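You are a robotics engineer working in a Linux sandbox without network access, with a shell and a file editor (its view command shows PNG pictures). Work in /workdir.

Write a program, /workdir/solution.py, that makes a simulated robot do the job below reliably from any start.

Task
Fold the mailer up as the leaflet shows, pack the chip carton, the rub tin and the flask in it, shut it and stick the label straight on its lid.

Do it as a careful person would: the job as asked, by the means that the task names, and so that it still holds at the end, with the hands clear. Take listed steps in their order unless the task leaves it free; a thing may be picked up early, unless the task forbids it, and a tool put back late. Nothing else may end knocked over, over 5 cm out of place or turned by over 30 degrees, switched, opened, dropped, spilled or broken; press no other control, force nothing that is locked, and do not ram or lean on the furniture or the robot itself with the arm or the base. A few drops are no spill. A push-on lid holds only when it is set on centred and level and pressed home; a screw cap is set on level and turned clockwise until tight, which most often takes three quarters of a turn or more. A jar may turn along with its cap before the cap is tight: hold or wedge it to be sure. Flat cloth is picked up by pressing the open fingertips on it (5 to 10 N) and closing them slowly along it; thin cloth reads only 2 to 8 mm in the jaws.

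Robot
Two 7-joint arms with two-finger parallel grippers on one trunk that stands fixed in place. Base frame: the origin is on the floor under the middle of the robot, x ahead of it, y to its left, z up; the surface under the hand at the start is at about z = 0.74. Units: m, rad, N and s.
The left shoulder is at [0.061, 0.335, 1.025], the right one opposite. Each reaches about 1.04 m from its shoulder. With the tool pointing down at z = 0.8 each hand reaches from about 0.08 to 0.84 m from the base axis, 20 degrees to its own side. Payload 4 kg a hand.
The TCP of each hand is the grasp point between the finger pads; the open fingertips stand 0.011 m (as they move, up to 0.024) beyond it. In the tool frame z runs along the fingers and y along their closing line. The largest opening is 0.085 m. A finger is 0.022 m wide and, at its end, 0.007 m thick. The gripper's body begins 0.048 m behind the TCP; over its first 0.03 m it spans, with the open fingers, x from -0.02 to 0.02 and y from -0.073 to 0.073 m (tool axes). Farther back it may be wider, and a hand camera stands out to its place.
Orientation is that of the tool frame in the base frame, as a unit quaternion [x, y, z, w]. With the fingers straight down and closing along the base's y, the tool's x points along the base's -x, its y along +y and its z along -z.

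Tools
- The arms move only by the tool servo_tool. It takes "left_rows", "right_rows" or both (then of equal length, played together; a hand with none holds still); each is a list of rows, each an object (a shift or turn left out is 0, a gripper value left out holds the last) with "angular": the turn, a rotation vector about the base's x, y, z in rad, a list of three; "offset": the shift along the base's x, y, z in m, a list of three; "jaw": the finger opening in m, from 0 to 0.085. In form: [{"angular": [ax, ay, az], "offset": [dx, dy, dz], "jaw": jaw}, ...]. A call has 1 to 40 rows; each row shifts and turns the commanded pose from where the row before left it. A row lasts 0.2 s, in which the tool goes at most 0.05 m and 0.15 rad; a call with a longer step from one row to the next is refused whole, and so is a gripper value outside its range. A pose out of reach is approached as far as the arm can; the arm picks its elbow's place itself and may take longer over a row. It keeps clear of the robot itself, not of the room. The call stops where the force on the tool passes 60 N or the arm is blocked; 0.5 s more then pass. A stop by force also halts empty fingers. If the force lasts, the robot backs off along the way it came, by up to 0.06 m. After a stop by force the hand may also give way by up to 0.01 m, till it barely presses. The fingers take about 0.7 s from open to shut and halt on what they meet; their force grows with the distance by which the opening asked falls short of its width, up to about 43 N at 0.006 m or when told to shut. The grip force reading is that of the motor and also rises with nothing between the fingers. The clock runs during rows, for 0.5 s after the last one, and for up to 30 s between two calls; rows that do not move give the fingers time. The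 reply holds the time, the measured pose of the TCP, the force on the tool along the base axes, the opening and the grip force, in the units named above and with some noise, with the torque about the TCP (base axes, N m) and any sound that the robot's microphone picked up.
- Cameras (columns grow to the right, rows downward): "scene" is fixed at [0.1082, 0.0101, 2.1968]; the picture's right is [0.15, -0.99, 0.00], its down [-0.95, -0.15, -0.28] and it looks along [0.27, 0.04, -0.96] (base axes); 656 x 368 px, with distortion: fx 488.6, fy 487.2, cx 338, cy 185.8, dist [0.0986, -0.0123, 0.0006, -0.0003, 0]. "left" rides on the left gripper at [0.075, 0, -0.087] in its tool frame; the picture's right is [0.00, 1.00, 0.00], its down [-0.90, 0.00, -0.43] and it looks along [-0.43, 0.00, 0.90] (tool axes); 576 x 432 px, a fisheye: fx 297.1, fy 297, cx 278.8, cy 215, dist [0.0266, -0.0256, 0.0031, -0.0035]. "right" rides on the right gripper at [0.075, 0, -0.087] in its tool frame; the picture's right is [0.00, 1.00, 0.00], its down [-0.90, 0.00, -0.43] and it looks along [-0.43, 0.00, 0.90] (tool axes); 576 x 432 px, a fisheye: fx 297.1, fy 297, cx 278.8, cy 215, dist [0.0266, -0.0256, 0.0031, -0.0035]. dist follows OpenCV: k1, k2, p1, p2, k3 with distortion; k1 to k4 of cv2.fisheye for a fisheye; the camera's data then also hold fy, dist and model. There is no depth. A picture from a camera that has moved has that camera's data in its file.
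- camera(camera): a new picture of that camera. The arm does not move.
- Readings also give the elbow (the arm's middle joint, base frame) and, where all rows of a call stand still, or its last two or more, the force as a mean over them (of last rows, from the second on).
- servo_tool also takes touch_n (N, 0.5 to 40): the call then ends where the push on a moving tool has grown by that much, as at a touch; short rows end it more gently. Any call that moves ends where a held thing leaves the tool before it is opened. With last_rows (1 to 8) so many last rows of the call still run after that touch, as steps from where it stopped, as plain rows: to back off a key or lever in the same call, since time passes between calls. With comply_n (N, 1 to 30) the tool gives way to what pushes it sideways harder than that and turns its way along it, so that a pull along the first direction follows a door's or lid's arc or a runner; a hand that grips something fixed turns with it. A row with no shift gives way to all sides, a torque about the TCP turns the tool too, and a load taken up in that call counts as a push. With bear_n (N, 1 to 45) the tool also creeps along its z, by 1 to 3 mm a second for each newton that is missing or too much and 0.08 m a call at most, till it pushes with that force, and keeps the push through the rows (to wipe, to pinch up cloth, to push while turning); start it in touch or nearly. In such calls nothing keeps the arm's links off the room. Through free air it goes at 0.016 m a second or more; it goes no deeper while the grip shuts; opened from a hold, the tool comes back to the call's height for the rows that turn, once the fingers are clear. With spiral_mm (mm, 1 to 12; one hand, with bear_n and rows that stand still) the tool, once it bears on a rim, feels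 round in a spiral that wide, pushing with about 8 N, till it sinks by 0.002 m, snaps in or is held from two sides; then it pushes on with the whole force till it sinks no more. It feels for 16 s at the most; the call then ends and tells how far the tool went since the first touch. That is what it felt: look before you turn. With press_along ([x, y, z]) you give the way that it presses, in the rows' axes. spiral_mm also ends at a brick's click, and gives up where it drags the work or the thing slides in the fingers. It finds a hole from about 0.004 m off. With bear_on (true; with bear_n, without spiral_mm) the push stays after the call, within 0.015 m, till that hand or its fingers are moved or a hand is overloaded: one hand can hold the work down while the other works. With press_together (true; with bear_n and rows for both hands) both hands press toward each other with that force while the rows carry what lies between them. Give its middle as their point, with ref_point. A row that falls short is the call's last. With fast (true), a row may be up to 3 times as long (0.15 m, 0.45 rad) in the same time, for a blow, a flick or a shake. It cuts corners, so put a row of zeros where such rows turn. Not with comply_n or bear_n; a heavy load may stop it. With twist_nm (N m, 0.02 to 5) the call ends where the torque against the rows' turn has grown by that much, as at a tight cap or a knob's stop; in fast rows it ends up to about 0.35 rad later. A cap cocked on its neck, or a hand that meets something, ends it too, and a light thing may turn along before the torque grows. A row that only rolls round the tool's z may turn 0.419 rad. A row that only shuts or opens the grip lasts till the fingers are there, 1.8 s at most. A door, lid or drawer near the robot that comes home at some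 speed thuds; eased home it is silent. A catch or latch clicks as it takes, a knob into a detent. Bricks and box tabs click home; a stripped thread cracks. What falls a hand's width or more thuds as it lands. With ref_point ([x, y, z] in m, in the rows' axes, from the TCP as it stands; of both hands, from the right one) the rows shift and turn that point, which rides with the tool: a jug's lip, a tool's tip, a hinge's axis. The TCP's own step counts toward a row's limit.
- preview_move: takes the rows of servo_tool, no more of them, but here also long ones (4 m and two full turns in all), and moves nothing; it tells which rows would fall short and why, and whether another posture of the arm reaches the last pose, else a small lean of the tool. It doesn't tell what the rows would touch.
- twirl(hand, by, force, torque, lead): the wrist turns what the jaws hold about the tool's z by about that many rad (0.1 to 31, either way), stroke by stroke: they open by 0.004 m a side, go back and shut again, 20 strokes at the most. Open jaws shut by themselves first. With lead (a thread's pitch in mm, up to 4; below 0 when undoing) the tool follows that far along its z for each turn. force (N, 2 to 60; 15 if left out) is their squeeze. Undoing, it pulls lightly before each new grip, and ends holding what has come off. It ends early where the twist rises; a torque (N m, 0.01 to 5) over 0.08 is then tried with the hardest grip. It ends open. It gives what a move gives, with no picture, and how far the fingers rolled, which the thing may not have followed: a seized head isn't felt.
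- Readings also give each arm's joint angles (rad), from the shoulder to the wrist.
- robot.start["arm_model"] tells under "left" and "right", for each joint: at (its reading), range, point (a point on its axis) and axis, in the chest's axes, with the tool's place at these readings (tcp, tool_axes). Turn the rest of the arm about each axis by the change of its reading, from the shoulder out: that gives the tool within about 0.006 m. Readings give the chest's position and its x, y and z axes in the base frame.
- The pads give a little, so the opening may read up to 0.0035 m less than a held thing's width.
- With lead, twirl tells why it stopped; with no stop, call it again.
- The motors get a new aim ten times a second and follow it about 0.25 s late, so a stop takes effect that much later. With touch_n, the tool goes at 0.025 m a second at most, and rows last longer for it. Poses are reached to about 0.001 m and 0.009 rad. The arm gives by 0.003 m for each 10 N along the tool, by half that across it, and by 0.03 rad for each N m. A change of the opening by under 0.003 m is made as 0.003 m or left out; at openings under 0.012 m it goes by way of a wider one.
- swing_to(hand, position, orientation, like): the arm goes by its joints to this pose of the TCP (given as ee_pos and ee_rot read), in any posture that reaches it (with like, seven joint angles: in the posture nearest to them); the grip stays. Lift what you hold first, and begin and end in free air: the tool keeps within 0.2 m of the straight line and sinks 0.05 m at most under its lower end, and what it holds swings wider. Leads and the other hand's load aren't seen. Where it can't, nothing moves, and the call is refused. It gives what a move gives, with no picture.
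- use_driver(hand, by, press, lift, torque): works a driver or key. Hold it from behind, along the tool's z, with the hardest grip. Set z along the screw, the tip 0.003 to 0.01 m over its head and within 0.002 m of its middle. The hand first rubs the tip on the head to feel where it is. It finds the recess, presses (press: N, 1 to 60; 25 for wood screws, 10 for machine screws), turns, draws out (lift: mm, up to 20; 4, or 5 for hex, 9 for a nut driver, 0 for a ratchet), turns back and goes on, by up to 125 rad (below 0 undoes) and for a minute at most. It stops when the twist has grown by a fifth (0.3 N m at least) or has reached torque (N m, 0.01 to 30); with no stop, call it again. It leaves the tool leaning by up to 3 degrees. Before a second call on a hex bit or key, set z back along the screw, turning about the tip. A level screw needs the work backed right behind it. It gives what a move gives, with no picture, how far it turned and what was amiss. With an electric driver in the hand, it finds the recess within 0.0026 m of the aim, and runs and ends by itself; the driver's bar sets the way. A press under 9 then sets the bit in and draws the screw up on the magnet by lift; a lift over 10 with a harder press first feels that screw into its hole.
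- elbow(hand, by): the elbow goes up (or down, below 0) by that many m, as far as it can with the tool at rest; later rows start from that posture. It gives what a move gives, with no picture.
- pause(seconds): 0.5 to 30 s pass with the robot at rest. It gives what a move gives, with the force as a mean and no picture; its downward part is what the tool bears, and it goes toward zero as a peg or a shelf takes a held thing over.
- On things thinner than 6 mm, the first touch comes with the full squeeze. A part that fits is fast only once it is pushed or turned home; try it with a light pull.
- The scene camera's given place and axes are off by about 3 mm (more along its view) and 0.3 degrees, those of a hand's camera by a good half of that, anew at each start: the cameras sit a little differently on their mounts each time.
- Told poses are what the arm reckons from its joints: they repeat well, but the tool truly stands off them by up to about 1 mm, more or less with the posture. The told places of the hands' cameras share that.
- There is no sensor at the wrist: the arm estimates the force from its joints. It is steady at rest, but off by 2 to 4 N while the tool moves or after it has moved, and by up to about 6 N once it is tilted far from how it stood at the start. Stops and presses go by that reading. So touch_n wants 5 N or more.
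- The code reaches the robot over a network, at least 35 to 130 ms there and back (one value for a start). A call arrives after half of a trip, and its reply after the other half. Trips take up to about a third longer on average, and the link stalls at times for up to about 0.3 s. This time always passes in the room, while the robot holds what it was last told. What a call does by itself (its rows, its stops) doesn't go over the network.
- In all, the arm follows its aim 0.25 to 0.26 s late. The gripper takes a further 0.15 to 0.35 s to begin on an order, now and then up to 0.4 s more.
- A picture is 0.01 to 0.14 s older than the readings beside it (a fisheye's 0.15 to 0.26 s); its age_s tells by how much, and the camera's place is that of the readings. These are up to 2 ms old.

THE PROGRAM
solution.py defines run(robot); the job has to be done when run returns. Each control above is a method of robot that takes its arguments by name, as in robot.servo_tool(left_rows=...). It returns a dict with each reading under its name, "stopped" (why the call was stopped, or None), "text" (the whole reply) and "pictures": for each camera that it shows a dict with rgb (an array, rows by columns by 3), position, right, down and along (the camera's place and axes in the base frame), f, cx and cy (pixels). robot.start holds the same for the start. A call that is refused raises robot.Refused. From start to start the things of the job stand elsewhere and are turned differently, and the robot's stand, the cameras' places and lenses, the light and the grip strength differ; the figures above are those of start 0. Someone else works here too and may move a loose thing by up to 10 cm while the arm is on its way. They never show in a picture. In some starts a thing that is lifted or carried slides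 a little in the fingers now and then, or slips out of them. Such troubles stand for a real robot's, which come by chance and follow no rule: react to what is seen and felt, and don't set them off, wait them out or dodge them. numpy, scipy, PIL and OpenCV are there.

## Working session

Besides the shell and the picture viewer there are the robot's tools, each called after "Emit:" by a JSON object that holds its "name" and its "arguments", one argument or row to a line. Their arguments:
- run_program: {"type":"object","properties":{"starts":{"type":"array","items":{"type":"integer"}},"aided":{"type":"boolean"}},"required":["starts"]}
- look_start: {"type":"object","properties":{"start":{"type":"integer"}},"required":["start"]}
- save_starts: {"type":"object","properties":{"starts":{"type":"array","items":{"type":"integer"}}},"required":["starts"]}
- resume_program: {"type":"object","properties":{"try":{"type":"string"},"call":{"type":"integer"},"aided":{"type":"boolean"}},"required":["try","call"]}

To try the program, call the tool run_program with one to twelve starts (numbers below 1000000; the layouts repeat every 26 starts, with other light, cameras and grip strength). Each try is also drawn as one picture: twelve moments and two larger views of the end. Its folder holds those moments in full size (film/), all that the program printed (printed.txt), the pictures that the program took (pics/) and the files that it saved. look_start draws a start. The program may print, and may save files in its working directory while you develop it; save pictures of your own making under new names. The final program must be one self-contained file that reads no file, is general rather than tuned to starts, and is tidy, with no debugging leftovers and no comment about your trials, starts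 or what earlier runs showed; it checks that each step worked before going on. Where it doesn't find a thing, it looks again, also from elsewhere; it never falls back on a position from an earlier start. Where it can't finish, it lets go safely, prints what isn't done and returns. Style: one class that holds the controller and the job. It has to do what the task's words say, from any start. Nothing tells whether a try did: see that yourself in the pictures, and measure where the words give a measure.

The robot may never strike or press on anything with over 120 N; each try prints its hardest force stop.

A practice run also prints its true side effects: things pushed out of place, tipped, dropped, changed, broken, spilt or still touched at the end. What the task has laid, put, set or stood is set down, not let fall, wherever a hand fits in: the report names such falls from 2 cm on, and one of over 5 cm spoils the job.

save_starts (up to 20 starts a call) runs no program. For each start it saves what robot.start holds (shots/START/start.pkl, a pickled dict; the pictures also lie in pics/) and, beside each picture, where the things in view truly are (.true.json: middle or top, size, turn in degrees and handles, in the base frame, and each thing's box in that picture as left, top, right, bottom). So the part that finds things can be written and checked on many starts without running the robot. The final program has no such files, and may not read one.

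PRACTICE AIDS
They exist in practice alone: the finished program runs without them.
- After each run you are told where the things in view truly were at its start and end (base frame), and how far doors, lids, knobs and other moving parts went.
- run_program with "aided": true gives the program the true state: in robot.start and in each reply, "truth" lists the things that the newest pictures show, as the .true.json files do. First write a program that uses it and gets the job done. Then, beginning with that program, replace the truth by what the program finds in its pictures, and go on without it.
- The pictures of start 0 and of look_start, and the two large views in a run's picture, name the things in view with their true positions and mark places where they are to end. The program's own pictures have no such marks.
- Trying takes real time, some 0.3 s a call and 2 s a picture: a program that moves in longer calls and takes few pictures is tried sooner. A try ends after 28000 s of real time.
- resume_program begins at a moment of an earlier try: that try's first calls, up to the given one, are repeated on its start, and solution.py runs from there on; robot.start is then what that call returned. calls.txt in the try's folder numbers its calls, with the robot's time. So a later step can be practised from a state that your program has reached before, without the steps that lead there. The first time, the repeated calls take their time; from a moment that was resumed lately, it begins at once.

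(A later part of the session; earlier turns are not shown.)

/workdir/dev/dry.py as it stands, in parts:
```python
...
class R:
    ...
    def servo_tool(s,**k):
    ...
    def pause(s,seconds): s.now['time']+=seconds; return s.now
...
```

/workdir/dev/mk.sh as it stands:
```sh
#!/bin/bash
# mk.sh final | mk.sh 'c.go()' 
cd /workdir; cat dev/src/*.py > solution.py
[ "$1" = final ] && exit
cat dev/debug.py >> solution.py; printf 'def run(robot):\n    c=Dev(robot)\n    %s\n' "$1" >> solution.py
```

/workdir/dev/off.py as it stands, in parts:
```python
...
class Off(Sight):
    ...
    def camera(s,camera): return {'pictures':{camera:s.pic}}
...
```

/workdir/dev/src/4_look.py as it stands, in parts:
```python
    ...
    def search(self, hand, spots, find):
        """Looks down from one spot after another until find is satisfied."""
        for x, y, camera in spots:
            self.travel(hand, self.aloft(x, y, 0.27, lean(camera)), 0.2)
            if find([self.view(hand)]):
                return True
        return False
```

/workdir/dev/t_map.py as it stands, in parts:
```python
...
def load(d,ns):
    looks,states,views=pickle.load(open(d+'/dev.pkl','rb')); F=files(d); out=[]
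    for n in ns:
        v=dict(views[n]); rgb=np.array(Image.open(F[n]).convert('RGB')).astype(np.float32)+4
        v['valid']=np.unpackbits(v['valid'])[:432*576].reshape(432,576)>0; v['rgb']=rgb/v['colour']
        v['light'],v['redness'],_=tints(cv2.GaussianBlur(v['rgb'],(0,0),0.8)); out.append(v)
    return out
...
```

View /workdir/runs/080_start608/film.png

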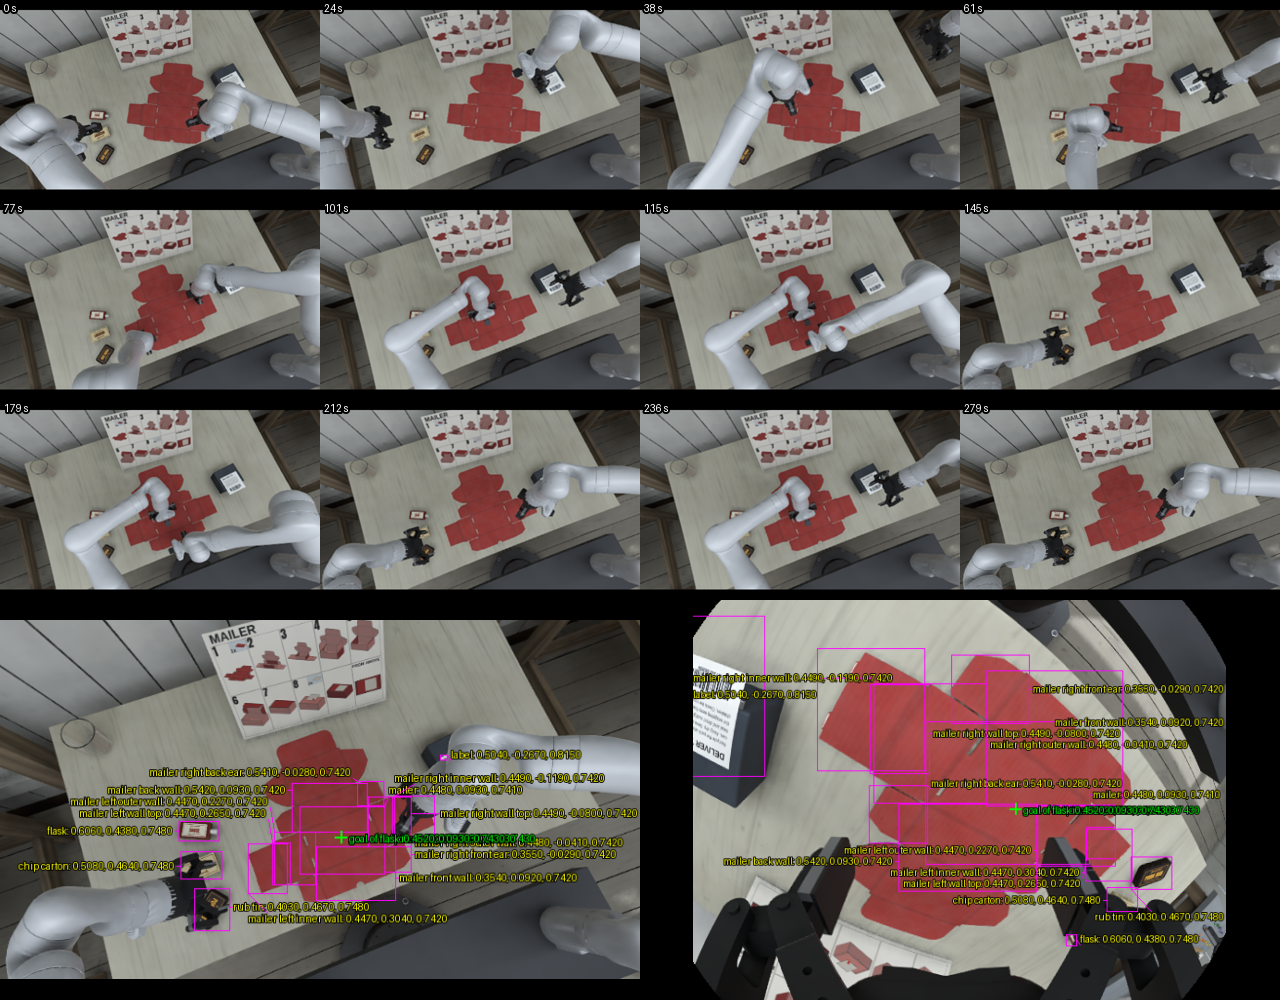

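```bash
cd /workdir; cp solution.py dev/final_v2.py; cat dev/src/6_fold.py; cat runs/080_start608/calls.txt | awk '{printf "%s:%s:%s ", $1,$2,substr($4,1,3)}'; ls runs/080_start608/pics | grep png | tr '\n' ' '
```

```text
    # Finger work on flaps. A flap turns about a hinge point from the direction out toward up.

    @staticmethod
    def under(hinge, out, up, angle, reach, axes, shape=FINGERS):
        """Where the fingertips lie against a flap's underside, so far from its hinge."""
        along, away = out * cos(angle) + up * sin(angle), out * sin(angle) - up * cos(angle)
        return hinge + reach * along + (CARD / 2 + (shape @ axes.T @ -away).max()) * away

    def against(self, hinge, out, up, angle, length, overlap, axes, shape=FINGERS):
        """Where the fingers touch a flap, with their tips or, if they lean over it, with their sides."""
        along, away = out * cos(angle) + up * sin(angle), out * sin(angle) - up * cos(angle)
        back = -axes[:, 2]
        if back @ away >= 0 or back @ along < 0.3:
            return self.under(hinge, out, up, angle, length - overlap, axes, shape)
        shaft = unit(along * (back @ along) + away * (back @ away))
        flank = unit(away - shaft * (away @ shaft))
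        edge = hinge + length * along + CARD / 2 * away + (shape @ axes.T @ -flank).max() * flank
        return edge - shaft * min(overlap, (edge[2] - 0.005) / max(shaft[2], 1e-6))

    def shove(self, hinge, out, reach, axes, first, last):
        """The path that pushes a wall up from one angle to another; axes gives the tool's for each."""
        return [(self.under(hinge, out, Z, a, reach, axes(a)), axes(a), 0.0) for a in span(first, last)]

    def press(self, hand, spot, axes, force, top=0.12):
        """Holds the mailer down with open fingertips."""
        other = HANDS[-SIDES[hand]]
        self.let_go(hand)
        self.travel(hand, (spot + 0.008 * Z, axes, OPEN), top)
        if self.task[other] is None and self.tip(other)[2] > 0.15:
            self.watch(other)
        self.sync(hand)
        zero = self.force(hand)
        self.task[hand] = "press"
        self.shift(hand, -(0.006 + force[2] / 4000) * Z, 0.05)
        self.bear(hand, force, zero)

    def prise(self, hand, hinge, out, length, axes, push, then):
        """Starts a flat flap's fold by pressing on its edge and rolling it up."""
        back = (FINGERS[FINGERS[:, 2] == 0] @ axes.T @ -out).max()

        def pose(angle, depth, height=-0.0008):
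            return hinge + (length - depth) * (out * cos(angle) + Z * sin(angle)) + back * out + height * Z, axes, 0.0

        self.travel(hand, pose(0, -0.006, 0.006), then=then)
        self.sync(hand)
        zero, depth = self.force(hand), 0.003
        self.run(hand, [pose(0, -0.006), pose(0, depth)], 0.03)
        for _ in range(4):
            lack = push - (self.force(hand) - zero) @ out
            if lack < 1.5:
                break
            depth += min(0.004, lack / 2200)
            self.run(hand, [pose(0, depth)], 0.03)
        self.run(hand, [pose(a, depth) for a in span(2, 44, 4)], 0.04)
        self.run(hand, [pose(a, depth) for a in span(44, 22, 5)] + [pose(22, -0.014)], 0.06)

    def overfold(self, hand, hinge, out, axes, first):
        """Folds a wall nearly flat onto the base, so that it springs back to upright."""
        goal, aim, marks = 161, 158, np.arange(130, 181)
        heights = np.array([self.under(hinge, out, Z, a, 0.06, axes(a))[2] for a in marks])
        self.run(hand, self.shove(hinge, out, 0.06, axes, first, aim), 0.08)
        for _ in range(12):
            angle = np.interp(-self.tip(hand)[2], -heights, marks)
            if angle > goal - 1:
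                break
            if aim - angle < 10 and aim < goal + 9:
                aim = min(goal + 9, aim + max(1.5, 11 - (aim - angle)))
                self.run(hand, self.shove(hinge, out, 0.06, axes, aim, aim), 0.03)
            else:
                self.pause(1)
        self.run(hand, self.shove(hinge, out, 0.06, axes, goal + 2, goal + 2), 0.03)
        self.pause(2)
        self.run(hand, self.shove(hinge, out, 0.06, axes, goal, 84), 0.08)

    # The front and back walls

    def hold_base(self, s):
        self.press(HANDS[s], vec(s * 0.03, 0.035, 0), lean(-Y, 0, 12), vec(0, 4, 32))

    def hold_side(self, s):
        self.press(HANDS[s], vec(s * 0.195, 0, 0), lean(s * X, s * 10), vec(0, -3, 34), top=0.06)

    def front_side(self):
        """The side whose hand has room to work between the mailer and the robot."""
        return 1 if self.box[1] > 0.05 else -1

    def crease_front(self):
        def axes(angle):
            return lean(-s * X, 0, np.interp(angle, [20, 90], [-25, -10]))

        s = self.front_side()
        hand, hinge = HANDS[s], vec(s * 0.015, -0.059, CARD / 2)
        path = [(self.against(hinge, -Y, Z, a, 0.0708, 0.012, axes(a)), axes(a), 0.0) for a in span(10, 105)]
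        self.post(hand)
        self.hold_base(-s)
        self.prise(hand, vec(s * 0.025, -0.059, 0), -Y, 0.0703, lean(-s * X, 0, -3), 13, path)
        self.run(hand, [(path[0][0] - 0.012 * Y, *path[0][1:])] + path, 0.08)
        self.run(hand, path[:4:-1], 0.1)
        self.shift(hand, vec(0, -0.02, 0.05))
        self.let_go(HANDS[-s])

    def crease_back(self):
        """Raises the back wall, with the lid on it, by its left ear."""
        hand, level = "left", tool(X * cos(28) - Y * sin(28), Y)
        hinge, corner = vec(-0.095, 0.088, CARD / 2), vec(-0.095, 0.059, CARD / 2)

        def ear(angle):
            return -X * cos(angle) + Z * sin(angle)

        def fork(angle, depth, jaw=0.03):
            edge = hinge + 0.054 * ear(angle) - CARD / 2 * ear(angle + 90)
            return edge - depth * ear(55) + jaw / 2 * ear(145), turn(Y, 55) @ level, jaw

        def stroke(wall, bend):
            rotation = turn(X, wall) @ turn(Y, bend)
            return corner + rotation @ turn(Y, -55) @ (fork(55, 0.028, CARD)[0] - corner), rotation @ level, 0.0

        tip, axes, jaw = fork(16, 0.003)
        raising = [stroke(a, np.interp(a, [20, 85], [55, 0])) for a in range(5, 126, 5)]
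        self.post(hand)
        self.hold_base(1)
        self.prise(hand, vec(-0.095, 0.092, 0), -X, 0.054, lean(Y, -3, 0), 9, raising)
        self.travel(hand, (tip - 0.012 * X + 0.03 * Z, axes, jaw), 0)
        self.run(hand, [(tip - 0.012 * X, axes, jaw)]
                 + [fork(16 + 39 * t, 0.003 + 0.025 * t) for t in np.linspace(0, 1, 7)], 0.06)
        self.run(hand, [(*fork(55, 0.028, CARD)[:2], 0.0)], 0.03)
        self.task[hand] = "ear"
        self.hold_side(1)
        self.run(hand, raising, 0.08, spin=0.6)
        self.pause(2)
        self.run(hand, [stroke(a, 0) for a in range(120, 64, -5)], 0.06, spin=0.6)
        self.let_go(hand)
        self.let_go("right")

    def stand_back(self):
        def axes(angle):
            return lean(X, *np.interp(angle, [90, 135], [1, 0]) * vec(-30, 25))

        hinge, first = vec(0.01, 0.059, CARD / 2), min(65, self.bends["back wall"] + 5)
        tip, start, jaw = self.shove(hinge, Y, 0.06, axes, first, first)[0]
        self.post("left")
        self.hold_side(1)
        self.travel("left", (tip + 0.06 * Y - 0.2 * X, start, jaw), 0.1, self.shove(hinge, Y, 0.06, axes, first, 160))
        self.shift("left", 0.2 * X)
        self.overfold("left", hinge, Y, axes, first)
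        tip, end, jaw = self.here("left")
        self.run("left", [(tip + 0.03 * Y, end, jaw), (tip + 0.03 * Y - 0.24 * X, end, jaw)])
        self.let_go("right")

    def stand_front(self):
        def axes(angle):
            return lean(-s * X, s * 10, np.interp(angle, [50, 90, 130], [-20, -15, -10]))

        s = self.front_side()
        hand, hinge = HANDS[s], vec(-s * 0.02, -0.059, CARD / 2)
        path = self.shove(hinge, -Y, 0.06, axes, 35, 160)
        self.post(hand)
        self.hold_side(-s)
        self.travel(hand, (path[0][0] - 0.02 * Y, *path[0][1:]), 0.1, path)
        self.overfold(hand, hinge, -Y, axes, 35)
        self.shift(hand, 0.06 * Z)
        self.let_go(HANDS[-s])

    # Holding and moving the mailer by its front wall

    def take_handle(self, hand):
        s = SIDES[hand]
        if self.task[hand] == "wall":
            return
        self.let_go(HANDS[-s])
        self.look(hand)
        tip, axes = vec(s * 0.05, -0.0605, 0.044), lean(s * X, s * 20, -2)
        self.travel(hand, (tip - 0.045 * axes[:, 2] - 0.003 * Y, axes, 0.045), 0.13, [(tip, axes, 0.0)])
        self.watch(HANDS[-s])
        self.run(hand, [(tip - 0.003 * Y, axes, 0.045)], 0.1)
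        self.run(hand, [(tip, axes, 0.02)], 0.03)
        self.grip(hand, 0.0)
        self.task[hand] = "wall"

    def carry(self, hand, place):
        """Takes the mailer by its front wall and draws it to a place."""
        self.take_handle(hand)
        if self.moved(self.box, place):
            tip, axes, jaw = self.here(hand)
            goal = local(self.frame, put(place, tip)), turn(Z, place[2] - self.frame[2]) @ axes, jaw
            other = HANDS[-SIDES[hand]]
            if (place[1] - self.box[1]) * SIDES[other] < 0:
                self.box = place
                self.post(other)
                self.box = self.frame
            self.run(hand, [(tip + 0.002 * Z, axes, jaw), (goal[0] + 0.002 * Z, *goal[1:]), goal], 0.1)
            self.box = self.frame = place

    # The ears and the side walls

    def ear_path(self, s, wall, first, last):
        path = []
        for angle in span(first, last, 8):
            if wall == "back":
                hinge, inward = vec(s * 0.095, 0.059, np.interp(angle, [60, 110], [0.015, 0.03])), -Y
                axes = lean(s * X, s * np.interp(angle, [0, 30, 60, 95, 130, 160], [40, 42, 45, 32, 15, 5]),
                            np.interp(angle, [-5, 25, 55, 90, 130, 160], [12, -3, -20, -21, -22, -23]))
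            else:
                hinge, inward = vec(s * 0.095, -0.059, 0.036), Y
                axes = lean(-Y, s * np.interp(angle, [0, 90, 160], [5, 8, 5]),
                            np.interp(angle, [0, 45, 130, 160], [-8, 0, 6, 8]))
            path.append((self.against(hinge, s * X, inward, angle, 0.054, 0.013, axes), axes, 0.0))
        return path

    @staticmethod
    def side_states(s):
        """The bends of a side that is rolled over, and then of one that has sprung back more and more."""
        hinges = [f"{HANDS[s]} {panel}" for panel in ("outer wall", "wall top", "inner wall")]
        return [dict(zip(hinges, bends)) for bends in ((90, 88, 92), (52, 40, 74), (45, 5, 65), (15, 20, 10))]

    def steady(self, s, *outcomes):
        """Has the other hand hold the mailer where side s can be folded, and measures it there."""
        holder, place = HANDS[-s], self.station(0.4 if s > 0 else 0.29)
        if self.task[holder] != "wall":
            self.carry(holder, place)
            self.look(HANDS[s], *outcomes)

    def fold_ears(self, s):
        hand = HANDS[s]
        self.steady(s)
        for wall, top, lead_in in (("back", 0.12, [vec(0.06 * s, 0.02, 0.03), 0.02 * Y]), ("front", 0.1, [-0.01 * Y])):
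            path = self.ear_path(s, wall, -55, 158)
            path = [(path[0][0] + offset, *path[0][1:]) for offset in lead_in] + path
            self.travel(hand, path[0], top, path)
            self.run(hand, path[1:], 0.09)
            self.pause(4)
            self.run(hand, self.ear_path(s, wall, 158, 75), 0.1)
            self.shift(hand, 0.07 * Z)

    def roll_path(self, s, first, last):
        """Rolls a side over: one finger leads the inner wall round and the other backs the outer wall."""
        def direction(angle):
            return s * X * cos(angle) + Z * sin(angle)

        path = []
        for angle in span(first, last, 5):
            outer = np.interp(angle, [0, 20, 60, 115], [0, 8, 35, 90])
            top = np.interp(angle, [0, 20, 60, 115, 180, 254], [0, 10, 17, 20, 52, 86])
            hinge = vec(s * 0.0983, 0, CARD / 2) + 0.071 * direction(outer) + 0.0069 * direction(outer + top)
            tilt = np.interp(angle, [60, 110, 165, 205, 250], [30, 38, 38, 10, -11])
            axes = lean(-Y, s * tilt, -6)
            reach = np.interp(angle, [20, 60, 130, 175, 215, 250], [0.048, 0.042, 0.042, 0.051, 0.054, 0.051])
            sense = np.sign(axes[0, 1] * s)
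            outward = sense * axes[:, 1]
            pad = self.against(hinge, s * X, Z, angle, 0.0683, 0.0683 - reach, axes, FINGER * [1, -sense, 1])
            backing = np.interp(angle, [90, 160, 195], [0.25, 0.104, 0.1008]) - 0.037 * sin(min(tilt, 0))
            jaw = min((backing - s * pad[0]) / (s * outward[0]), 0.074 * ramp(angle, 50, 110))
            path.append((pad + outward * jaw / 2, axes, jaw))
        return path

    def lift_side(self, s):
        """Starts the folds of a flat side by pressing on its end and rolling it up."""
        def pose(angle, depth=None, height=0.0):
            if depth is None:
                depth = np.interp(angle, [0, 8, 18, 45], [0.003, 0.005, 0.01, 0.022])
            tilt = np.interp(angle, [3, 14], [2, 30])
            end = vec(s * 0.0983, 0, CARD / 2 + height) + (0.1462 - depth) * vec(s * cos(angle), 0, sin(angle))
            beyond = np.interp(angle, [5, 20], [0.0021, 0.004])
            return (end + 0.006 * vec(s * cos(tilt), 0, -sin(tilt)) - beyond * vec(s * sin(tilt), 0, cos(tilt)),
                    lean(-Y, s * tilt, -6), 0.0)

        hand = HANDS[s]
        self.travel(hand, pose(0, -0.007, 0.006), 0.1, [pose(a) for a in (0, 10, 20, 45)] + self.roll_path(s, 20, 250))
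        self.run(hand, [pose(0, -0.007), pose(0)], 0.03)
        self.run(hand, [pose(a) for a in span(1, 14, 1.5)], 0.04)
        self.run(hand, [pose(a) for a in span(16, 28, 3)], 0.06)
        self.run(hand, [pose(a) for a in span(30, 45, 3)], 0.06)
        self.run(hand, [pose(a) for a in span(42, 22, 5)] + [pose(22, -0.02)], 0.08)

    def roll_side(self, s):
        """Rolls a side over the ears, or catches one that has sprung back, and squeezes it flat."""
        def backing(point, tilt, gap, jaw):
            axes = lean(-Y, s * tilt, -6)
            return point - axes[:, 1] * np.sign(axes[0, 1] * s) * gap / 2, axes, jaw

        def clamp(tilt, gap, jaw):
            return backing(vec(s * 0.0998, 0, 0.059) + 0.037 * lean(-Y, s * tilt, -6)[:, 2], tilt, gap, jaw)

        hand = HANDS[s]
        self.steady(s, *self.side_states(s))
        outer, top, inner = (self.bends[hinge] for hinge in self.side_states(s)[0])
        if outer + top + inner > 95:
            self.travel(hand, backing(vec(s * 0.25, 0, 0.04), 38, OPEN, OPEN), 0.15, self.roll_path(s, 195, 250))
            self.run(hand, [backing(vec(s * 0.106, 0, 0.045), 38, OPEN, OPEN)] + self.roll_path(s, 195, 215), 0.05)
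        else:
            if 0.075 * (sin(outer) + sin(outer + top + inner)) < 0.025:
                self.lift_side(s)
            tip, axes, jaw = self.roll_path(s, 20, 20)[0]
            self.travel(hand, (tip + vec(s * 0.024, 0, 0.01), axes, jaw), 0.06, self.roll_path(s, 20, 250))
            self.run(hand, [(vec(s * u, 0, 0.0055), axes, jaw) for u in (0.262, 0.238)], 0.05)
            self.run(hand, self.roll_path(s, 20, 135), 0.1)
            self.run(hand, self.roll_path(s, 135, 175), 0.04)
            self.run(hand, self.roll_path(s, 175, 215), 0.04)
        self.sounds = ""
        self.run(hand, self.roll_path(s, 215, 250), 0.04)
        self.run(hand, [clamp(7 * t - 11, 0.033 - 0.015 * t, 0.031 - 0.019 * t) for t in np.linspace(0, 1, 7)], 0.03)
        self.run(hand, [clamp(4 * t - 4, 0.018 - 0.008 * t, 0.012 - 0.012 * t) for t in np.linspace(0, 1, 5)], 0.03)
        if not 0.006 < self.now[hand + "_opening"] < 0.018:
            raise RuntimeError(f"the {hand} side isn't between the fingers")
        self.seat_side(s)

    def seat_side(self, s):
        """With the fingers lightly astride a rolled side, presses its top with the palm until the tabs click."""
        hand, axes = HANDS[s], lean(-Y, 0, -22)
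        for jaw in (0.0095, 0.0085, 0.0075, 0.0065):
            self.grip(hand, 0.016)
            self.run(hand, [(vec(s * 0.094, 0.028, z), axes, 0.016) for z in (0.023, 0.018)], 0.04)
            self.grip(hand, jaw)
            for _ in range(12):
                if self.force(hand)[2] > (27 if "click" in self.sounds else 42):
                    break
                self.shift(hand, -0.004 * Z, 0.02)
            self.pause(1 if "click" in self.sounds else 4)
            self.run(hand, [(self.tip(hand) + 0.002 * Z, axes, jaw)], 0.04)
            if "click" in self.sounds:
                break
        self.grip(hand, 0.025)
        self.shift(hand, 0.09 * Z)

    # The lid

    @staticmethod
    def tuck_pinch(s, lid, tuck, jaw=0.0, back=0.0):
        axes, rotation = lean(s * X, s * 62), turn(X, lid + tuck)
        ridge = LID_HINGE + turn(X, lid) @ (0.1145 * Z)
        return ridge + rotation @ (vec(s * 0.05, 0, 0.04) - back * axes[:, 2]), rotation @ axes, jaw

    def hold_tuck(self, s):
        hand, other = HANDS[s], HANDS[-s]
        lid, tuck = self.bends["lid"] + 90 - self.bends["back wall"], max(0, self.bends["tuck"])
        if self.task[other] is None:
            self.post(other)
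        self.travel(hand, self.tuck_pinch(s, lid, tuck, 0.05, 0.06), 0.2,
                    [self.tuck_pinch(s, 0, a) for a in span(0, 100)])
        if self.task[other] is None:
            self.watch(other)
        self.run(hand, [self.tuck_pinch(s, lid, tuck, 0.05)], 0.1)
        self.run(hand, [self.tuck_pinch(s, lid, tuck, 0.02)], 0.03)
        self.grip(hand, 0.0)
        self.task[hand] = "tuck"

    def hold_rim(self):
        """Holds the mailer down by the top of its right side, clear of the lid's way."""
        if self.task["right"] is None:
            self.post("left")
            self.press("right", vec(0.104, 0, 0.072), lean(X, 25), vec(0, 0, 14), top=0.11)

    def wing_path(self, s, first, last):
        path = []
        for angle in span(first, last, 8):
            axes = lean(s * X, s * np.interp(angle, [0, 60, 100, 140, 175], [50, 50, 40, 25, 15]),
                        np.interp(angle, [0, 45, 90, 130, 175], [5, -10, -20, -30, -38]))
            path.append((self.against(vec(s * 0.087, 0.06, 0.138), s * X, -Y, angle, 0.061, 0.014, axes), axes, 0.0))
        return path

    def fold_wing(self, s):
        hand, path = HANDS[s], self.wing_path(s, -15, 167)
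        tip, axes, jaw = path[0]
        self.hold_tuck(-s)
        self.travel(hand, (tip + vec(0.05 * s, 0.01, 0.02), axes, jaw), 0.16, path)
        self.run(hand, [(tip + 0.01 * Y, axes, jaw)] + path, 0.09)
        self.pause(4)
        self.run(hand, self.wing_path(s, 167, 80), 0.1)
        self.shift(hand, vec(0.08 * s, -0.03, 0))
        self.let_go(HANDS[-s])

    def fold_tuck(self):
        """Creases the tuck. A lid that leans forward is first bent back, so that it stands stiff."""
        lid, tuck = self.bends["lid"], max(0, self.bends["tuck"])
        self.hold_rim()
        self.hold_tuck(-1)
        if lid > 8:
            self.run("left", [self.tuck_pinch(-1, a, tuck) for a in span(lid, -30)], 0.1)
            self.pause(3)
            self.run("left", [self.tuck_pinch(-1, a, tuck) for a in span(-30, 0)], 0.1)
        self.run("left", [self.tuck_pinch(-1, 0, a) for a in span(tuck, 100)], 0.1)
        self.pause(5)
        self.run("left", [self.tuck_pinch(-1, 0, a) for a in span(100, 54)], 0.1)
        self.let_go("left")

    def shut(self):
        """Pinches the tuck in against the lid, steers it behind the front wall and presses the lid home."""
        def roof(lid, tuck):
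            ridge = LID_HINGE + turn(X, lid) @ (0.1145 * Z)
            return (ridge + turn(X, lid + tuck) @ vec(0, CARD / 2, np.interp(tuck, [70, 105], [0.034, 0.044])),
                    ridge + turn(X, lid) @ vec(0, CARD / 2, -0.04))

        def straddle(front, tilt, jaw):
            return front + vec(0, cos(tilt), -sin(tilt)) * jaw / 2, lean(-X, 0, tilt), jaw

        def slope(front, back):
            return np.degrees(np.arctan2(front[2] - back[2], back[1] - front[1]))

        def pinch(first, last):
            path = []
            for tuck in span(first, last, 3):
                front, back = roof(np.interp(tuck, [55, 72, 87, 100, 113], [0, 14, 27, 38, 52]), tuck)
                jaw = min(OPEN, np.linalg.norm(back - front) + np.interp(tuck, [80, 95], [0.02, 0]))
                path.append(straddle(front, min(slope(front, back), np.interp(tuck, [50, 75], [-18, 8])), jaw))
            return path

        def close(first):
            path = []
            for lid in span(first, 90, 2):
                tilt = np.interp(lid, [63, 80], [slope(*roof(63, 113)), 0])
                jaw = np.interp(lid, [63, 76], [np.linalg.norm(np.subtract(*roof(63, 113))), OPEN])
                path.append(straddle(roof(lid, 113)[1] - vec(0, cos(tilt), -sin(tilt)) * jaw, tilt, jaw))
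            return path

        def steer():
            if self.bends["lid"] > 8 or self.bends["tuck"] < 40:
                self.fold_tuck()
                self.look("right", {"lid": 0, "tuck": 54})
            start = self.bends["tuck"] - 9
            tip, axes, jaw = pinch(start, start)[0]
            self.travel("left", (tip + 0.02 * Z, axes, jaw), 0.25, pinch(start, 113))
            holds = [straddle(front, slope(front, back), np.linalg.norm(back - front))
                     for front, back in (roof(lid, 113) for lid in span(52, 63, 2))]
            for path in (pinch(start, 75), pinch(75, 95), pinch(95, 113), holds, close(63)[:8]):
                if self.run("left", path, 0.04, touch=15):
                    raise RuntimeError("the lid doesn't give way")

        self.hold_rim()
        if self.bends["lid"] > (58 if self.bends["tuck"] > 85 else 72):
            self.travel("left", close(min(self.bends["lid"] - 8, 76))[0], 0.16)
            self.run("left", close(min(self.bends["lid"] - 8, 76)), 0.02)
        else:
            steer()
            self.run("left", close(63)[8:], 0.03)
        self.shift("left", -0.004 * Z, 0.02)
        self.shift("left", 0.01 * Z, 0.02)
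        self.shift("left", 0.06 * Z, 0.05)
        self.let_go("right")
1:12.3:swi 2:16.6:swi 3:18.1:ser 4:23.9:ser 5:25.0:pau 6:25.1:cam 7:26.2:pau 8:26.3:cam 9:32.2:ser 10:38.0:ser 11:39.1:pau 12:39.2:cam 13:40.3:pau 14:40.4:cam 15:44.2:ser 16:46.8:ser 17:52.0:swi 18:60.6:ser 19:61.7:pau 20:61.8:cam 21:62.9:pau 22:63.0:cam 23:65.9:ser 24:68.5:ser 25:69.6:pau 26:69.8:cam 27:71.0:pau 28:71.0:cam 29:72.5:ser 30:73.9:ser 31:77.2:ser 32:78.5:ser 33:80.6:ser 34:83.5:ser 35:84.6:pau 36:84.7:cam 37:85.8:pau 38:85.9:cam 39:95.1:ser 40:97.0:ser 41:98.2:pau 42:98.2:cam 43:99.3:ser 44:100.1:ser 45:100.9:ser 46:107.4:ser 47:108.8:ser 48:109.6:ser 49:110.5:ser 50:111.3:ser 51:112.1:ser 52:115.1:ser 53:117.5:ser 54:122.2:ser 55:125.1:ser 56:126.3:ser 57:127.5:ser 58:135.7:ser 59:139.7:ser 60:145.0:swi 61:147.6:ser 62:148.7:pau 63:148.8:cam 64:150.0:pau 65:150.1:cam 66:159.1:ser 67:160.1:ser 68:168.8:ser 69:169.9:pau 70:170.0:cam 71:171.1:ser 72:171.9:ser 73:172.7:ser 74:179.0:ser 75:180.4:ser 76:181.2:ser 77:182.0:ser 78:182.8:ser 79:183.6:ser 80:186.6:ser 81:189.0:ser 82:193.6:ser 83:196.6:ser 84:197.8:ser 85:199.0:ser 86:207.2:ser 87:211.6:ser 88:212.7:pau 89:212.8:cam 90:213.9:pau 91:214.1:cam 92:223.0:ser 93:224.0:ser 94:232.4:ser 95:233.5:pau 96:233.6:cam 97:234.7:ser 98:235.5:ser 99:236.3:ser 100:242.9:ser 101:244.3:ser 102:245.1:ser 103:245.9:ser 104:246.8:ser 105:247.5:ser 106:250.5:ser 107:252.9:ser 108:257.6:ser 109:260.6:ser 110:262.3:ser 111:263.5:ser 112:271.7:ser 113:276.9:ser 114:278.0:pau 115:278.1:cam 116:279.2:pau 117:279.3:cam 000_left.png 000_right.png 000_scene.png 009_left.png 011_right.png 017_left.png 019_right.png 028_right.png 030_left.png 035_left.png 038_right.png 048_right.png 050_left.png 055_right.png 082_left.png 084_right.png 091_right.png 114_left.png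 116_right.png 122_right.png 144_left.png 146_right.png 
```

```bash
cd /workdir/dev; ./mk.sh 'c.go(0,2)'; grep -n "CARD =\|^FINGER\|TABLE_Z =" -A1 src/1_model.py; grep -n "def tip_length" -A6 src/1_model.py; cat S | head -30
```

```text
22:FINGER = np.array([(x, y, z) for x in (-0.011, 0.011) for y, z in ((0, 0), (0.007, 0), (0.012, -0.005))])
23:FINGERS = np.vstack([FINGER, FINGER * [1, -1, 1]])
24-
25:TABLE_Z = 0.74
26-SQUARE = -90.0  # yaw of a mailer whose front wall faces the robot
27:CARD = 0.003
28-LID_HINGE = np.array([0, 0.06, 0.0726])  # once the back wall stands
86:def tip_length(jaw):
87-    """How far the fingertips stand beyond the TCP."""
88-    return 0.011 + 0.93 * (np.sqrt(0.0571 ** 2 - (0.0376 - (OPEN - jaw) / 2) ** 2) - 0.043)
89-
90-
91-def hull(pose):
92-    """Centres and radii of balls that enclose the gripper, its camera and the wrist."""
#!/usr/bin/env python
"""S [runprefix ...] : summary of logs; S -r run a b : lines of calls a..b"""
import sys,glob,re
a=sys.argv[1:]
if a and a[0]=='-r':
    d=glob.glob('/workdir/runs/%s*'%a[1])[0]; n=0
    for l in open(d+'/log.txt'):
        if l[0].isdigit(): n=int(l.split()[0])
        if int(a[2])<=n<=int(a[3]): print(l.rstrip()[:260])
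    sys.exit()
brief='-b' in a; a=[x for x in a if x not in('-b','-f')]
ds=[d for p in a for d in sorted(glob.glob('/workdir/runs/%s*'%p))] or sorted(glob.glob('/workdir/runs/*'))[-1:]
for d in ds:
    print('#',d.split('/')[-1]); crash=False; what=''
    for l in open(d+'/log.txt'):
        l=l.rstrip(); crash|='CRASH' in l
        if l.startswith('=='): what=l[3:]
        if l.startswith('==') and not brief: print(l)
        elif '  FIT' in l:
            if brief and '-f' not in sys.argv: continue
            sh=float(re.search(r'share (\S+)',l).group(1)); e=re.search(r'err \??\((.*?)\)',l); e=[abs(float(x)) for x in e.group(1).split(',')] if e else [0]
            if (not brief and 'watch' not in l) or sh<0.7 or max(e)>2.5: print(re.sub(r' \S+s$','',l).replace('FIT look ','').replace('share ',''))
        elif crash or any(k in l for k in('TROUBLE','REFUSED','END','NOTE')): print(what if 'TROUBLE' in l and brief else '',l[:300])
        elif '!!' in l and 'TOUCH' not in l and not (brief and 'click' in l): print(l[:230])
    print(''.join(l for l in open(d+'/printed.txt') if not l.startswith('Trying'))[:400],end='')
```

Emit:
{"name": "run_program", "arguments": {
  "starts": [608],
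  "aided": true
}}

```text
start 608: the program ran to its end; ended at 332 s after 154 calls; force stops 0; side effects: none; picture: runs/081_start608/film.png
truly, at the start (base frame, m): mailer middle [0.454, 0.075, 0.741], turned -116.0 degrees; chip carton middle [0.508, 0.464, 0.748], turned 92.0 degrees; mailer inside top [0.458, 0.073, 0.743], turned -116.0 degrees; rub tin middle [0.403, 0.467, 0.748], turned 129.0 degrees; flask middle [0.606, 0.438, 0.748], turned -115.0 degrees; label middle [0.504, -0.267, 0.815], turned -84.0 degrees; mailer right outer wall middle [0.395, -0.046, 0.741], turned to -0.0 degrees (shut 90.0, open 0.0); mailer right front ear middle [0.317, 0.007, 0.741], turned to -0.0 degrees (shut 90.0, open 0.0); mailer right wall top middle [0.378, -0.08, 0.741], turned to 0.0 degrees (shut 90.0, open 0.0); mailer right inner wall middle [0.361, -0.115, 0.741], turned to 0.0 degrees (shut 90.0, open 0.0); mailer front wall middle [0.37, 0.116, 0.741], turned to 0.0 degrees (shut 90.0, open 0.0); mailer right back ear middle [0.484, -0.076, 0.741], turned to 0.0 degrees (shut 90.0, open 0.0); mailer back wall middle [0.539, 0.033, 0.741], turned to -0.0 degrees (shut 90.0, open 0.0); mailer right lid wing middle [0.572, -0.11, 0.741], turned to 0.0 degrees (shut 90.0, open 0.0); mailer left front ear middle [0.425, 0.225, 0.741], turned to -0.0 degrees (shut 90.0, open 0.0); mailer left inner wall middle [0.548, 0.264, 0.741], turned to 0.0 degrees (shut 90.0, open 0.0)
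truly, at the end (base frame, m): mailer middle [0.458, 0.093, 0.741], turned -88.0 degrees; chip carton middle [0.508, 0.464, 0.748], turned 92.0 degrees; mailer inside top [0.462, 0.093, 0.743], turned -88.0 degrees; rub tin middle [0.403, 0.467, 0.748], turned 129.0 degrees; flask middle [0.606, 0.438, 0.748], turned -115.0 degrees; label middle [0.504, -0.267, 0.815], turned -84.0 degrees; mailer right lid wing middle [0.512, -0.019, 0.87], turned to 0.1 degrees (shut 90.0, open 0.0); mailer tuck flap middle [0.501, 0.094, 0.959], turned to -0.0 degrees (shut 90.0, open 0.0); mailer lid middle [0.508, 0.094, 0.87], turned to 1.1 degrees (shut 90.0, open 0.0); mailer right front ear middle [0.391, -0.027, 0.776], turned to -32.8 degrees (shut 90.0, open 0.0); mailer right back ear middle [0.535, -0.021, 0.777], turned to -34.8 degrees (shut 90.0, open 0.0); mailer left lid wing middle [0.503, 0.208, 0.87], turned to 1.3 degrees (shut 90.0, open 0.0); mailer right outer wall middle [0.464, -0.041, 0.742], turned to 0.1 degrees (shut 90.0, open 0.0); mailer right wall top middle [0.465, -0.08, 0.742], turned to -0.7 degrees (shut 90.0, open 0.0); mailer front wall middle [0.401, 0.09, 0.777], turned to 92.6 degrees (shut 90.0, open 0.0); mailer right inner wall middle [0.467, -0.118, 0.742], turned to 0.7 degrees (shut 90.0, open 0.0)
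truly, parts that move: mailer right outer wall turns from 90 (shut) to 0 (open) degrees: -0 at the start, -0.3 to 0.2 on the way, 0.1 at the end; mailer right front ear turns from 90 (shut) to 0 (open) degrees: -0 at the start, -68.3 to -0 on the way, -32.8 at the end; mailer right wall top turns from 90 (shut) to 0 (open) degrees: 0 at the start, -0.9 to 0 on the way, -0.7 at the end; mailer right inner wall turns from 90 (shut) to 0 (open) degrees: 0 at the start, 0 to 1 on the way, 0.7 at the end; mailer front wall turns from 90 (shut) to 0 (open) degrees: 0 at the start, 0 to 160.4 on the way, 92.6 at the end; mailer right back ear turns from 90 (shut) to 0 (open) degrees: 0 at the start, -66.6 to 0.7 on the way, -34.8 at the end; mailer back wall turns from 90 (shut) to 0 (open) degrees: -0 at the start, -0 to 158.6 on the way, 93.6 at the end; mailer right lid wing turns from 90 (shut) to 0 (open) degrees: 0 at the start, 0 to 0.2 on the way, 0.1 at the end
```

```bash
cd /workdir/dev; ./S -r 081_start608 19 66; paste <(awk '{print $1,$2,$4}' ../runs/080_start608/calls.txt | sed -n 36,66p) <(awk '{print $1,$2,$4}' ../runs/081_start608/calls.txt | sed -n 36,66p)
```

```text
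23 67s travel<slide_blank l(-167,-76,59) F(-2,-1,-0)
24 69s travel<slide_blank r(169,77,58) F(1,1,1)
  FIT watch [26, 28] 455,73,-116 err (1.0,1.4,-0.4) share 0.64 m-35258  0.1s
29 73s slide_blank<act l(-167,-77,7) F(-0,-1,-1) r(169,77,7) F(1,-0,0)
30 74s slide_blank<act l(-163,-72,-0) F(-3,-3,1) r(165,72,-0) F(2,1,3)
31 78s slide_blank<act l(-126,-144,-0) F(-2,0,2) r(103,121,-1) F(1,0,3)  | mailer(452,92,742,-90,0)
32 79s slide_blank<act l(-124,-145,60) F(0,-1,-2) r(103,120,59) F(0,0,0)
33 81s travel<post r(257,98,201) F(1,1,2)
34 84s travel<post l(-128,-91,201) F(1,-1,-2)
  FIT look [36, 38] 451,94,-90 err (-2.4,1.1,0.1) share 0.93 m-90700  0.1s
== crease the front wall @38 86.6s
39 96s travel<press l(-37,32,127) F(-1,0,-0)
40 98s travel<press l(-29,36,9) F(-3,-1,-1)
  FIT watch [42] 451,92,-90 err (-0.4,1.0,0.2) share 0.98 m-29526  0.1s
43 100s press<hold_base l(-29,36,4) F(-6,-5,18)
44 100s bear<press l(-29,36,4) F(-4,0,27)
45 101s bear<press l(-29,36,4) F(-3,2,30)
46 108s travel<prise r(24,-142,7) F(2,-0,0)
47 110s prise<crease_front r(25,-136,-0) F(1,-5,4)
48 111s prise<crease_front r(25,-136,-0) F(1,-9,5)
49 112s prise<crease_front r(25,-135,-0) F(1,-12,5)
50 112s prise<crease_front r(25,-135,-0) F(1,-12,6)
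51 113s prise<crease_front r(25,-135,-0) F(1,-13,5)
52 116s prise<crease_front r(26,-119,42) F(5,-15,7)  | fw=37
53 119s prise<crease_front r(25,-144,30) F(0,2,0)  | fw=15
54 123s crease_front<act r(15,-55,60) F(1,-3,-0)  | fw=102
55 126s crease_front<act r(15,-121,30) F(1,2,1)  | fw=50
56 128s crease_front<act r(16,-142,79) F(0,-1,-0)
57 129s let_go<crease_front l(-29,36,54) F(-0,-1,-1)
58 137s travel<post l(-289,-18,200) F(1,-1,-1)
59 142s rise<travel r(455,-33,300) F(1,-1,2)
60 148s travel<post*swing_to r(455,-33,300) F(2,-1,1)
61 150s travel<post r(140,-21,200) F(1,1,2)
  FIT look [63, 65] 451,92,-90 err (-0.4,-0.1,-0.6) share 0.91 m-86477 fw=51/50 0.2s
  FIT look [63, 65] 451,92,-90 err (-0.4,-0.1,-0.6) share 0.91 m-86404 fw=51/50 0.2s
== crease the back wall @65 152.7s
66 156s travel<press r(30,35,8) F(0,0,-0)
  FIT watch [68] 452,92,-89 err (-0.5,0.8,-0.4) share 0.94 m-27914  0.1s
36 84.7 camera	36 85.5 camera
37 85.8 pause	37 86.6 pause
38 85.9 camera	38 86.7 camera
39 95.1 servo_tool	39 95.7 servo_tool
40 97.0 servo_tool	40 97.5 servo_tool
41 98.2 pause	41 98.6 pause
42 98.2 camera	42 98.7 camera
43 99.3 servo_tool	43 99.8 servo_tool
44 100.1 servo_tool	44 100.5 servo_tool
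45 100.9 servo_tool	45 101.3 servo_tool
46 107.4 servo_tool	46 108.5 servo_tool
47 108.8 servo_tool	47 109.9 servo_tool
48 109.6 servo_tool	48 110.7 servo_tool
49 110.5 servo_tool	49 111.5 servo_tool
50 111.3 servo_tool	50 112.3 servo_tool
51 112.1 servo_tool	51 113.1 servo_tool
52 115.1 servo_tool	52 116.1 servo_tool
53 117.5 servo_tool	53 118.6 servo_tool
54 122.2 servo_tool	54 123.2 servo_tool
55 125.1 servo_tool	55 126.2 servo_tool
56 126.3 servo_tool	56 127.9 servo_tool
57 127.5 servo_tool	57 129.1 servo_tool
58 135.7 servo_tool	58 137.4 servo_tool
59 139.7 servo_tool	59 141.7 servo_tool
60 145.0 swing_to	60 147.7 swing_to
61 147.6 servo_tool	61 150.3 servo_tool
62 148.7 pause	62 151.4 pause
63 148.8 camera	63 151.5 camera
64 150.0 pause	64 152.7 pause
65 150.1 camera	65 152.7 camera
66 159.1 servo_tool	66 156.1 servo_tool
```

```bash
cd /workdir; cat > solution.py <<'E'
import numpy as np
def show(r, tag):
    print(tag, [np.round(r[k],4).tolist() for k in ("right_ee_pos","right_ee_rot","right_contact_force","left_contact_force")], r["right_opening"])
def run(robot):
    show(robot.start, "start")
    show(robot.pause(seconds=0.6), "pause")
    r = robot.camera(camera="right")
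    for t in r.get("truth", []):
        if t["name"] in ("mailer", "mailer front wall"): print(t)
    show(robot.servo_tool(right_rows=[{"offset":[0,0,-0.001]}]), "down1")
    show(robot.servo_tool(right_rows=[{"offset":[0,0,0.02]}]), "up")
E
grep -n "^47 \|^46 \|^51 " runs/081_start608/log.txt | head; python - <<'E'
import json
for f in ("082_left","084_right","055_right"):
    d=json.load(open(f"/workdir/runs/080_start608/pics/{f}.json")); print(f, d.get("position"))
E
```

```text
34:46 108s travel<prise r(24,-142,7) F(2,-0,0)  
35:47 110s prise<crease_front r(25,-136,-0) F(1,-5,4)  
39:51 113s prise<crease_front r(25,-135,-0) F(1,-13,5)  
082_left [0.4295, 0.4966, 0.9902]
084_right [0.3692, -0.0986, 1.0332]
055_right [0.4294, -0.3098, 0.9924]
```

Emit:
{"name": "resume_program", "arguments": {
  "try": "080_start608",
  "call": 51,
  "aided": true
}}

```text
start 608: the program ran to its end; ended at 115 s after 4 calls; force stops 0; side effects: wm box is still touched; picture: runs/082_start608/film.png
truly, at the start (base frame, m): mailer middle [0.454, 0.075, 0.741], turned -116.0 degrees; chip carton middle [0.508, 0.464, 0.748], turned 92.0 degrees; mailer inside top [0.458, 0.073, 0.743], turned -116.0 degrees; rub tin middle [0.403, 0.467, 0.748], turned 129.0 degrees; flask middle [0.606, 0.438, 0.748], turned -115.0 degrees; label middle [0.504, -0.267, 0.815], turned -84.0 degrees; mailer right outer wall middle [0.395, -0.046, 0.741], turned to -0.0 degrees (shut 90.0, open 0.0); mailer right front ear middle [0.317, 0.007, 0.741], turned to -0.0 degrees (shut 90.0, open 0.0); mailer right wall top middle [0.378, -0.08, 0.741], turned to 0.0 degrees (shut 90.0, open 0.0); mailer right inner wall middle [0.361, -0.115, 0.741], turned to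 0.0 degrees (shut 90.0, open 0.0); mailer front wall middle [0.37, 0.116, 0.741], turned to 0.0 degrees (shut 90.0, open 0.0); mailer right back ear middle [0.484, -0.076, 0.741], turned to 0.0 degrees (shut 90.0, open 0.0); mailer back wall middle [0.539, 0.033, 0.741], turned to -0.0 degrees (shut 90.0, open 0.0); mailer right lid wing middle [0.572, -0.11, 0.741], turned to 0.0 degrees (shut 90.0, open 0.0); mailer left front ear middle [0.425, 0.225, 0.741], turned to -0.0 degrees (shut 90.0, open 0.0); mailer left inner wall middle [0.548, 0.264, 0.741], turned to 0.0 degrees (shut 90.0, open 0.0)
truly, at the end (base frame, m): mailer middle [0.449, 0.092, 0.741], turned -90.0 degrees; chip carton middle [0.508, 0.464, 0.748], turned 92.0 degrees; mailer inside top [0.453, 0.092, 0.743], turned -90.0 degrees; rub tin middle [0.403, 0.467, 0.748], turned 129.0 degrees; flask middle [0.606, 0.438, 0.748], turned -115.0 degrees; label middle [0.504, -0.267, 0.815], turned -84.0 degrees; mailer front wall middle [0.355, 0.092, 0.742], turned to -0.0 degrees (shut 90.0, open 0.0); mailer back wall middle [0.544, 0.093, 0.741], turned to 0.0 degrees (shut 90.0, open 0.0); mailer left back ear middle [0.542, 0.214, 0.742], turned to 0.0 degrees (shut 90.0, open 0.0); mailer right front ear middle [0.357, -0.03, 0.742], turned to 0.0 degrees (shut 90.0, open 0.0); mailer left outer wall middle [0.449, 0.226, 0.742], turned to 0.0 degrees (shut 90.0, open 0.0); mailer left wall top middle [0.448, 0.265, 0.742], turned to 0.0 degrees (shut 90.0, open 0.0); mailer left front ear middle [0.355, 0.213, 0.742], turned to 1.3 degrees (shut 90.0, open 0.0); mailer lid middle [0.637, 0.093, 0.742], turned to -0.0 degrees (shut 90.0, open 0.0); mailer right back ear middle [0.543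, -0.029, 0.742], turned to 1.0 degrees (shut 90.0, open 0.0); mailer right outer wall middle [0.45, -0.042, 0.742], turned to 0.0 degrees (shut 90.0, open 0.0)
truly, parts that move: mailer right outer wall turns from 90 (shut) to 0 (open) degrees: -0 at the start, -0 to -0 on the way, 0 at the end; mailer right front ear turns from 90 (shut) to 0 (open) degrees: -0 at the start, -0 to -0 on the way, 0 at the end; mailer right wall top turns from 90 (shut) to 0 (open) degrees: 0 at the start, 0 to 0 on the way, 0 at the end; mailer right inner wall turns from 90 (shut) to 0 (open) degrees: 0 at the start, 0 to 0 on the way, 0 at the end; mailer front wall turns from 90 (shut) to 0 (open) degrees: 0 at the start, 0 to 0 on the way, -0 at the end; mailer right back ear turns from 90 (shut) to 0 (open) degrees: 0 at the start, 0 to 1 on the way, 1 at the end; mailer back wall turns from 90 (shut) to 0 (open) degrees: -0 at the start, -0 to -0 on the way, 0 at the end; mailer right lid wing turns from 90 (shut) to 0 (open) degrees: 0 at the start, 0 to 0 on the way, 0 at the end
start [[0.33, 0.0706, 0.7664], [0.706, 0.708, 0.017, 0.017], [-1.9, -0.7, 7.0], [3.5, 2.1, 31.4]] 0.0
pause [[0.33, 0.0706, 0.7663], [0.706, 0.707, 0.019, 0.017], [-1.8, -0.5, 7.0], [3.5, 2.2, 31.5]] 0.0
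{'name': 'mailer', 'centre': [0.449, 0.092, 0.741], 'size': [0.196, 0.118, 0.003], 'yaw': -90.0, 'tilt': 0, 'foot_top_z': [0.74, 0.743]}
{'name': 'mailer front wall', 'centre': [0.355, 0.092, 0.741], 'moves': 'turns', 'axis': [-0.01, 1.0, 0.0], 'pivot': [0.39, 0.092, 0.742], 'now': -0.0, 'shut_open': [90.0, 0.0]}
down1 [[0.33, 0.0706, 0.7663], [0.706, 0.708, 0.018, 0.018], [-2.3, -1.7, 9.3], [3.6, 1.9, 31.5]] 0.0
up [[0.3312, 0.0688, 0.7826], [0.706, 0.708, 0.019, 0.019], [-0.2, 0.0, 1.1], [3.4, 2.1, 31.6]] 0.0
```

```bash
cd /workdir; cat > solution.py <<'E'
import numpy as np
def show(r, tag):
    print(tag, [np.round(r[k],4).tolist() for k in ("right_ee_pos","right_ee_rot","right_contact_force")], r["right_opening"], np.round(r["right_joint angles"],2).tolist())
def run(robot):
    show(robot.start, "start")
    for i in range(10):
        show(robot.servo_tool(right_rows=[{"offset":[0,0,-0.001]}]), "down")
    for i in range(9):
        show(robot.servo_tool(right_rows=[{"offset":[0.002,0,0]}]), "in")
E
grep -h "prise<crease_front" runs/07[0-4]*/log.txt | awk 'NR<400' | python -c "
import sys,re
last=None;out=[]
for l in sys.stdin:
    n=int(l.split()[0])
    if last is None or n!=last+1: out.append([])
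    last=n
    m=re.search(r'([lr])\((.*?)\) F\((.*?)\)',l); out[-1].append(m.group(1)+m.group(2).split(',',1)[1]+'/'+m.group(3).split(',',1)[1])
for o in out: print(' '.join(o[:-2]))
" | head -40
```

```text
l-135,-1/-3,0 l-134,-1/-8,2 l-134,-1/-13,4 l-133,-1/-14,5
l-139,-1/-9,2 l-139,-1/-10,2 l-139,-1/-12,3
l-136,-1/-5,3 l-136,-1/-10,4 l-135,-1/-11,5 l-135,-1/-13,5
l-135,-1/-6,2 l-134,-1/-11,2 l-134,-1/-13,2
r-135,-0/-3,-0 r-134,0/-7,0 r-134,0/-11,2 r-133,0/-14,3
r-134,1/-2,2 r-130,3/-4,6 r-126,3/-3,4 r-122,3/-4,5 r-118,3/-5,7
r-134,0/-3,4 r-134,-0/-8,4 r-133,-0/-10,4 r-133,-0/-10,4 r-133,-0/-12,4
r-135,0/-7,3 r-135,0/-10,4 r-135,0/-12,4
l-135,-1/-4,1 l-134,-1/-9,2 l-134,-1/-10,2 l-134,-1/-12,2
l-135,-1/-5,-1 l-135,-2/-11,1
l-135,-2/-5,0 l-135,-2/-10,1 l-135,-2/-10,2 l-135,-2/-12,2
r-135,-1/-6,1 r-135,-1/-10,2 r-135,-1/-11,3 r-135,-1/-12,2
l-135,-1/-4,1 l-134,-2/-10,2 l-134,-2/-11,2 l-134,-2/-12,2
l-135,0/-5,4 l-134,0/-12,6 l-134,0/-14,7
r-136,0/-8,4 r-136,0/-11,5 r-136,0/-12,5 r-136,0/-14,6
r-135,-1/-4,-0 r-134,-1/-9,0 r-134,-1/-11,1 r-134,-1/-13,1
l-135,-1/-5,0 l-134,-1/-10,2 l-134,-1/-12,3 l-134,-1/-12,3 l-133,-2/-13,4
l-139,-0/-12,3 l-139,-0/-14,3
l-136,0/-7,4 l-136,0/-12,5
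l-135,-1/-5,0 l-134,-1/-10,0 l-134,-1/-11,2 l-134,-1/-13,2
r-136,-2/-5,-1 r-136,-2/-10,1 r-136,-2/-12,1
l-137,-0/-5,5 l-136,0/-10,7 l-136,0/-11,7
r-136,0/-3,2 r-135,0/-8,4 r-135,0/-11,4 r-135,0/-11,4
r-136,-0/-6,4 r-136,-0/-11,4 r-135,-0/-13,5
l-136,-0/-7,2 l-135,-0/-11,3 l-135,-0/-11,5 l-135,-0/-13,3
l-136,0/-6,5 l-135,0/-11,6 l-135,0/-14,8 l-134,0/-15,8
l-136,-1/-6,1 l-136,-1/-9,2 l-136,-1/-10,3
r-136,-0/-7,3 r-135,0/-11,3 r-135,0/-12,3
r-135,0/-5,2 r-134,0/-10,3 r-134,0/-13,4 r-134,-0/-14,4
```

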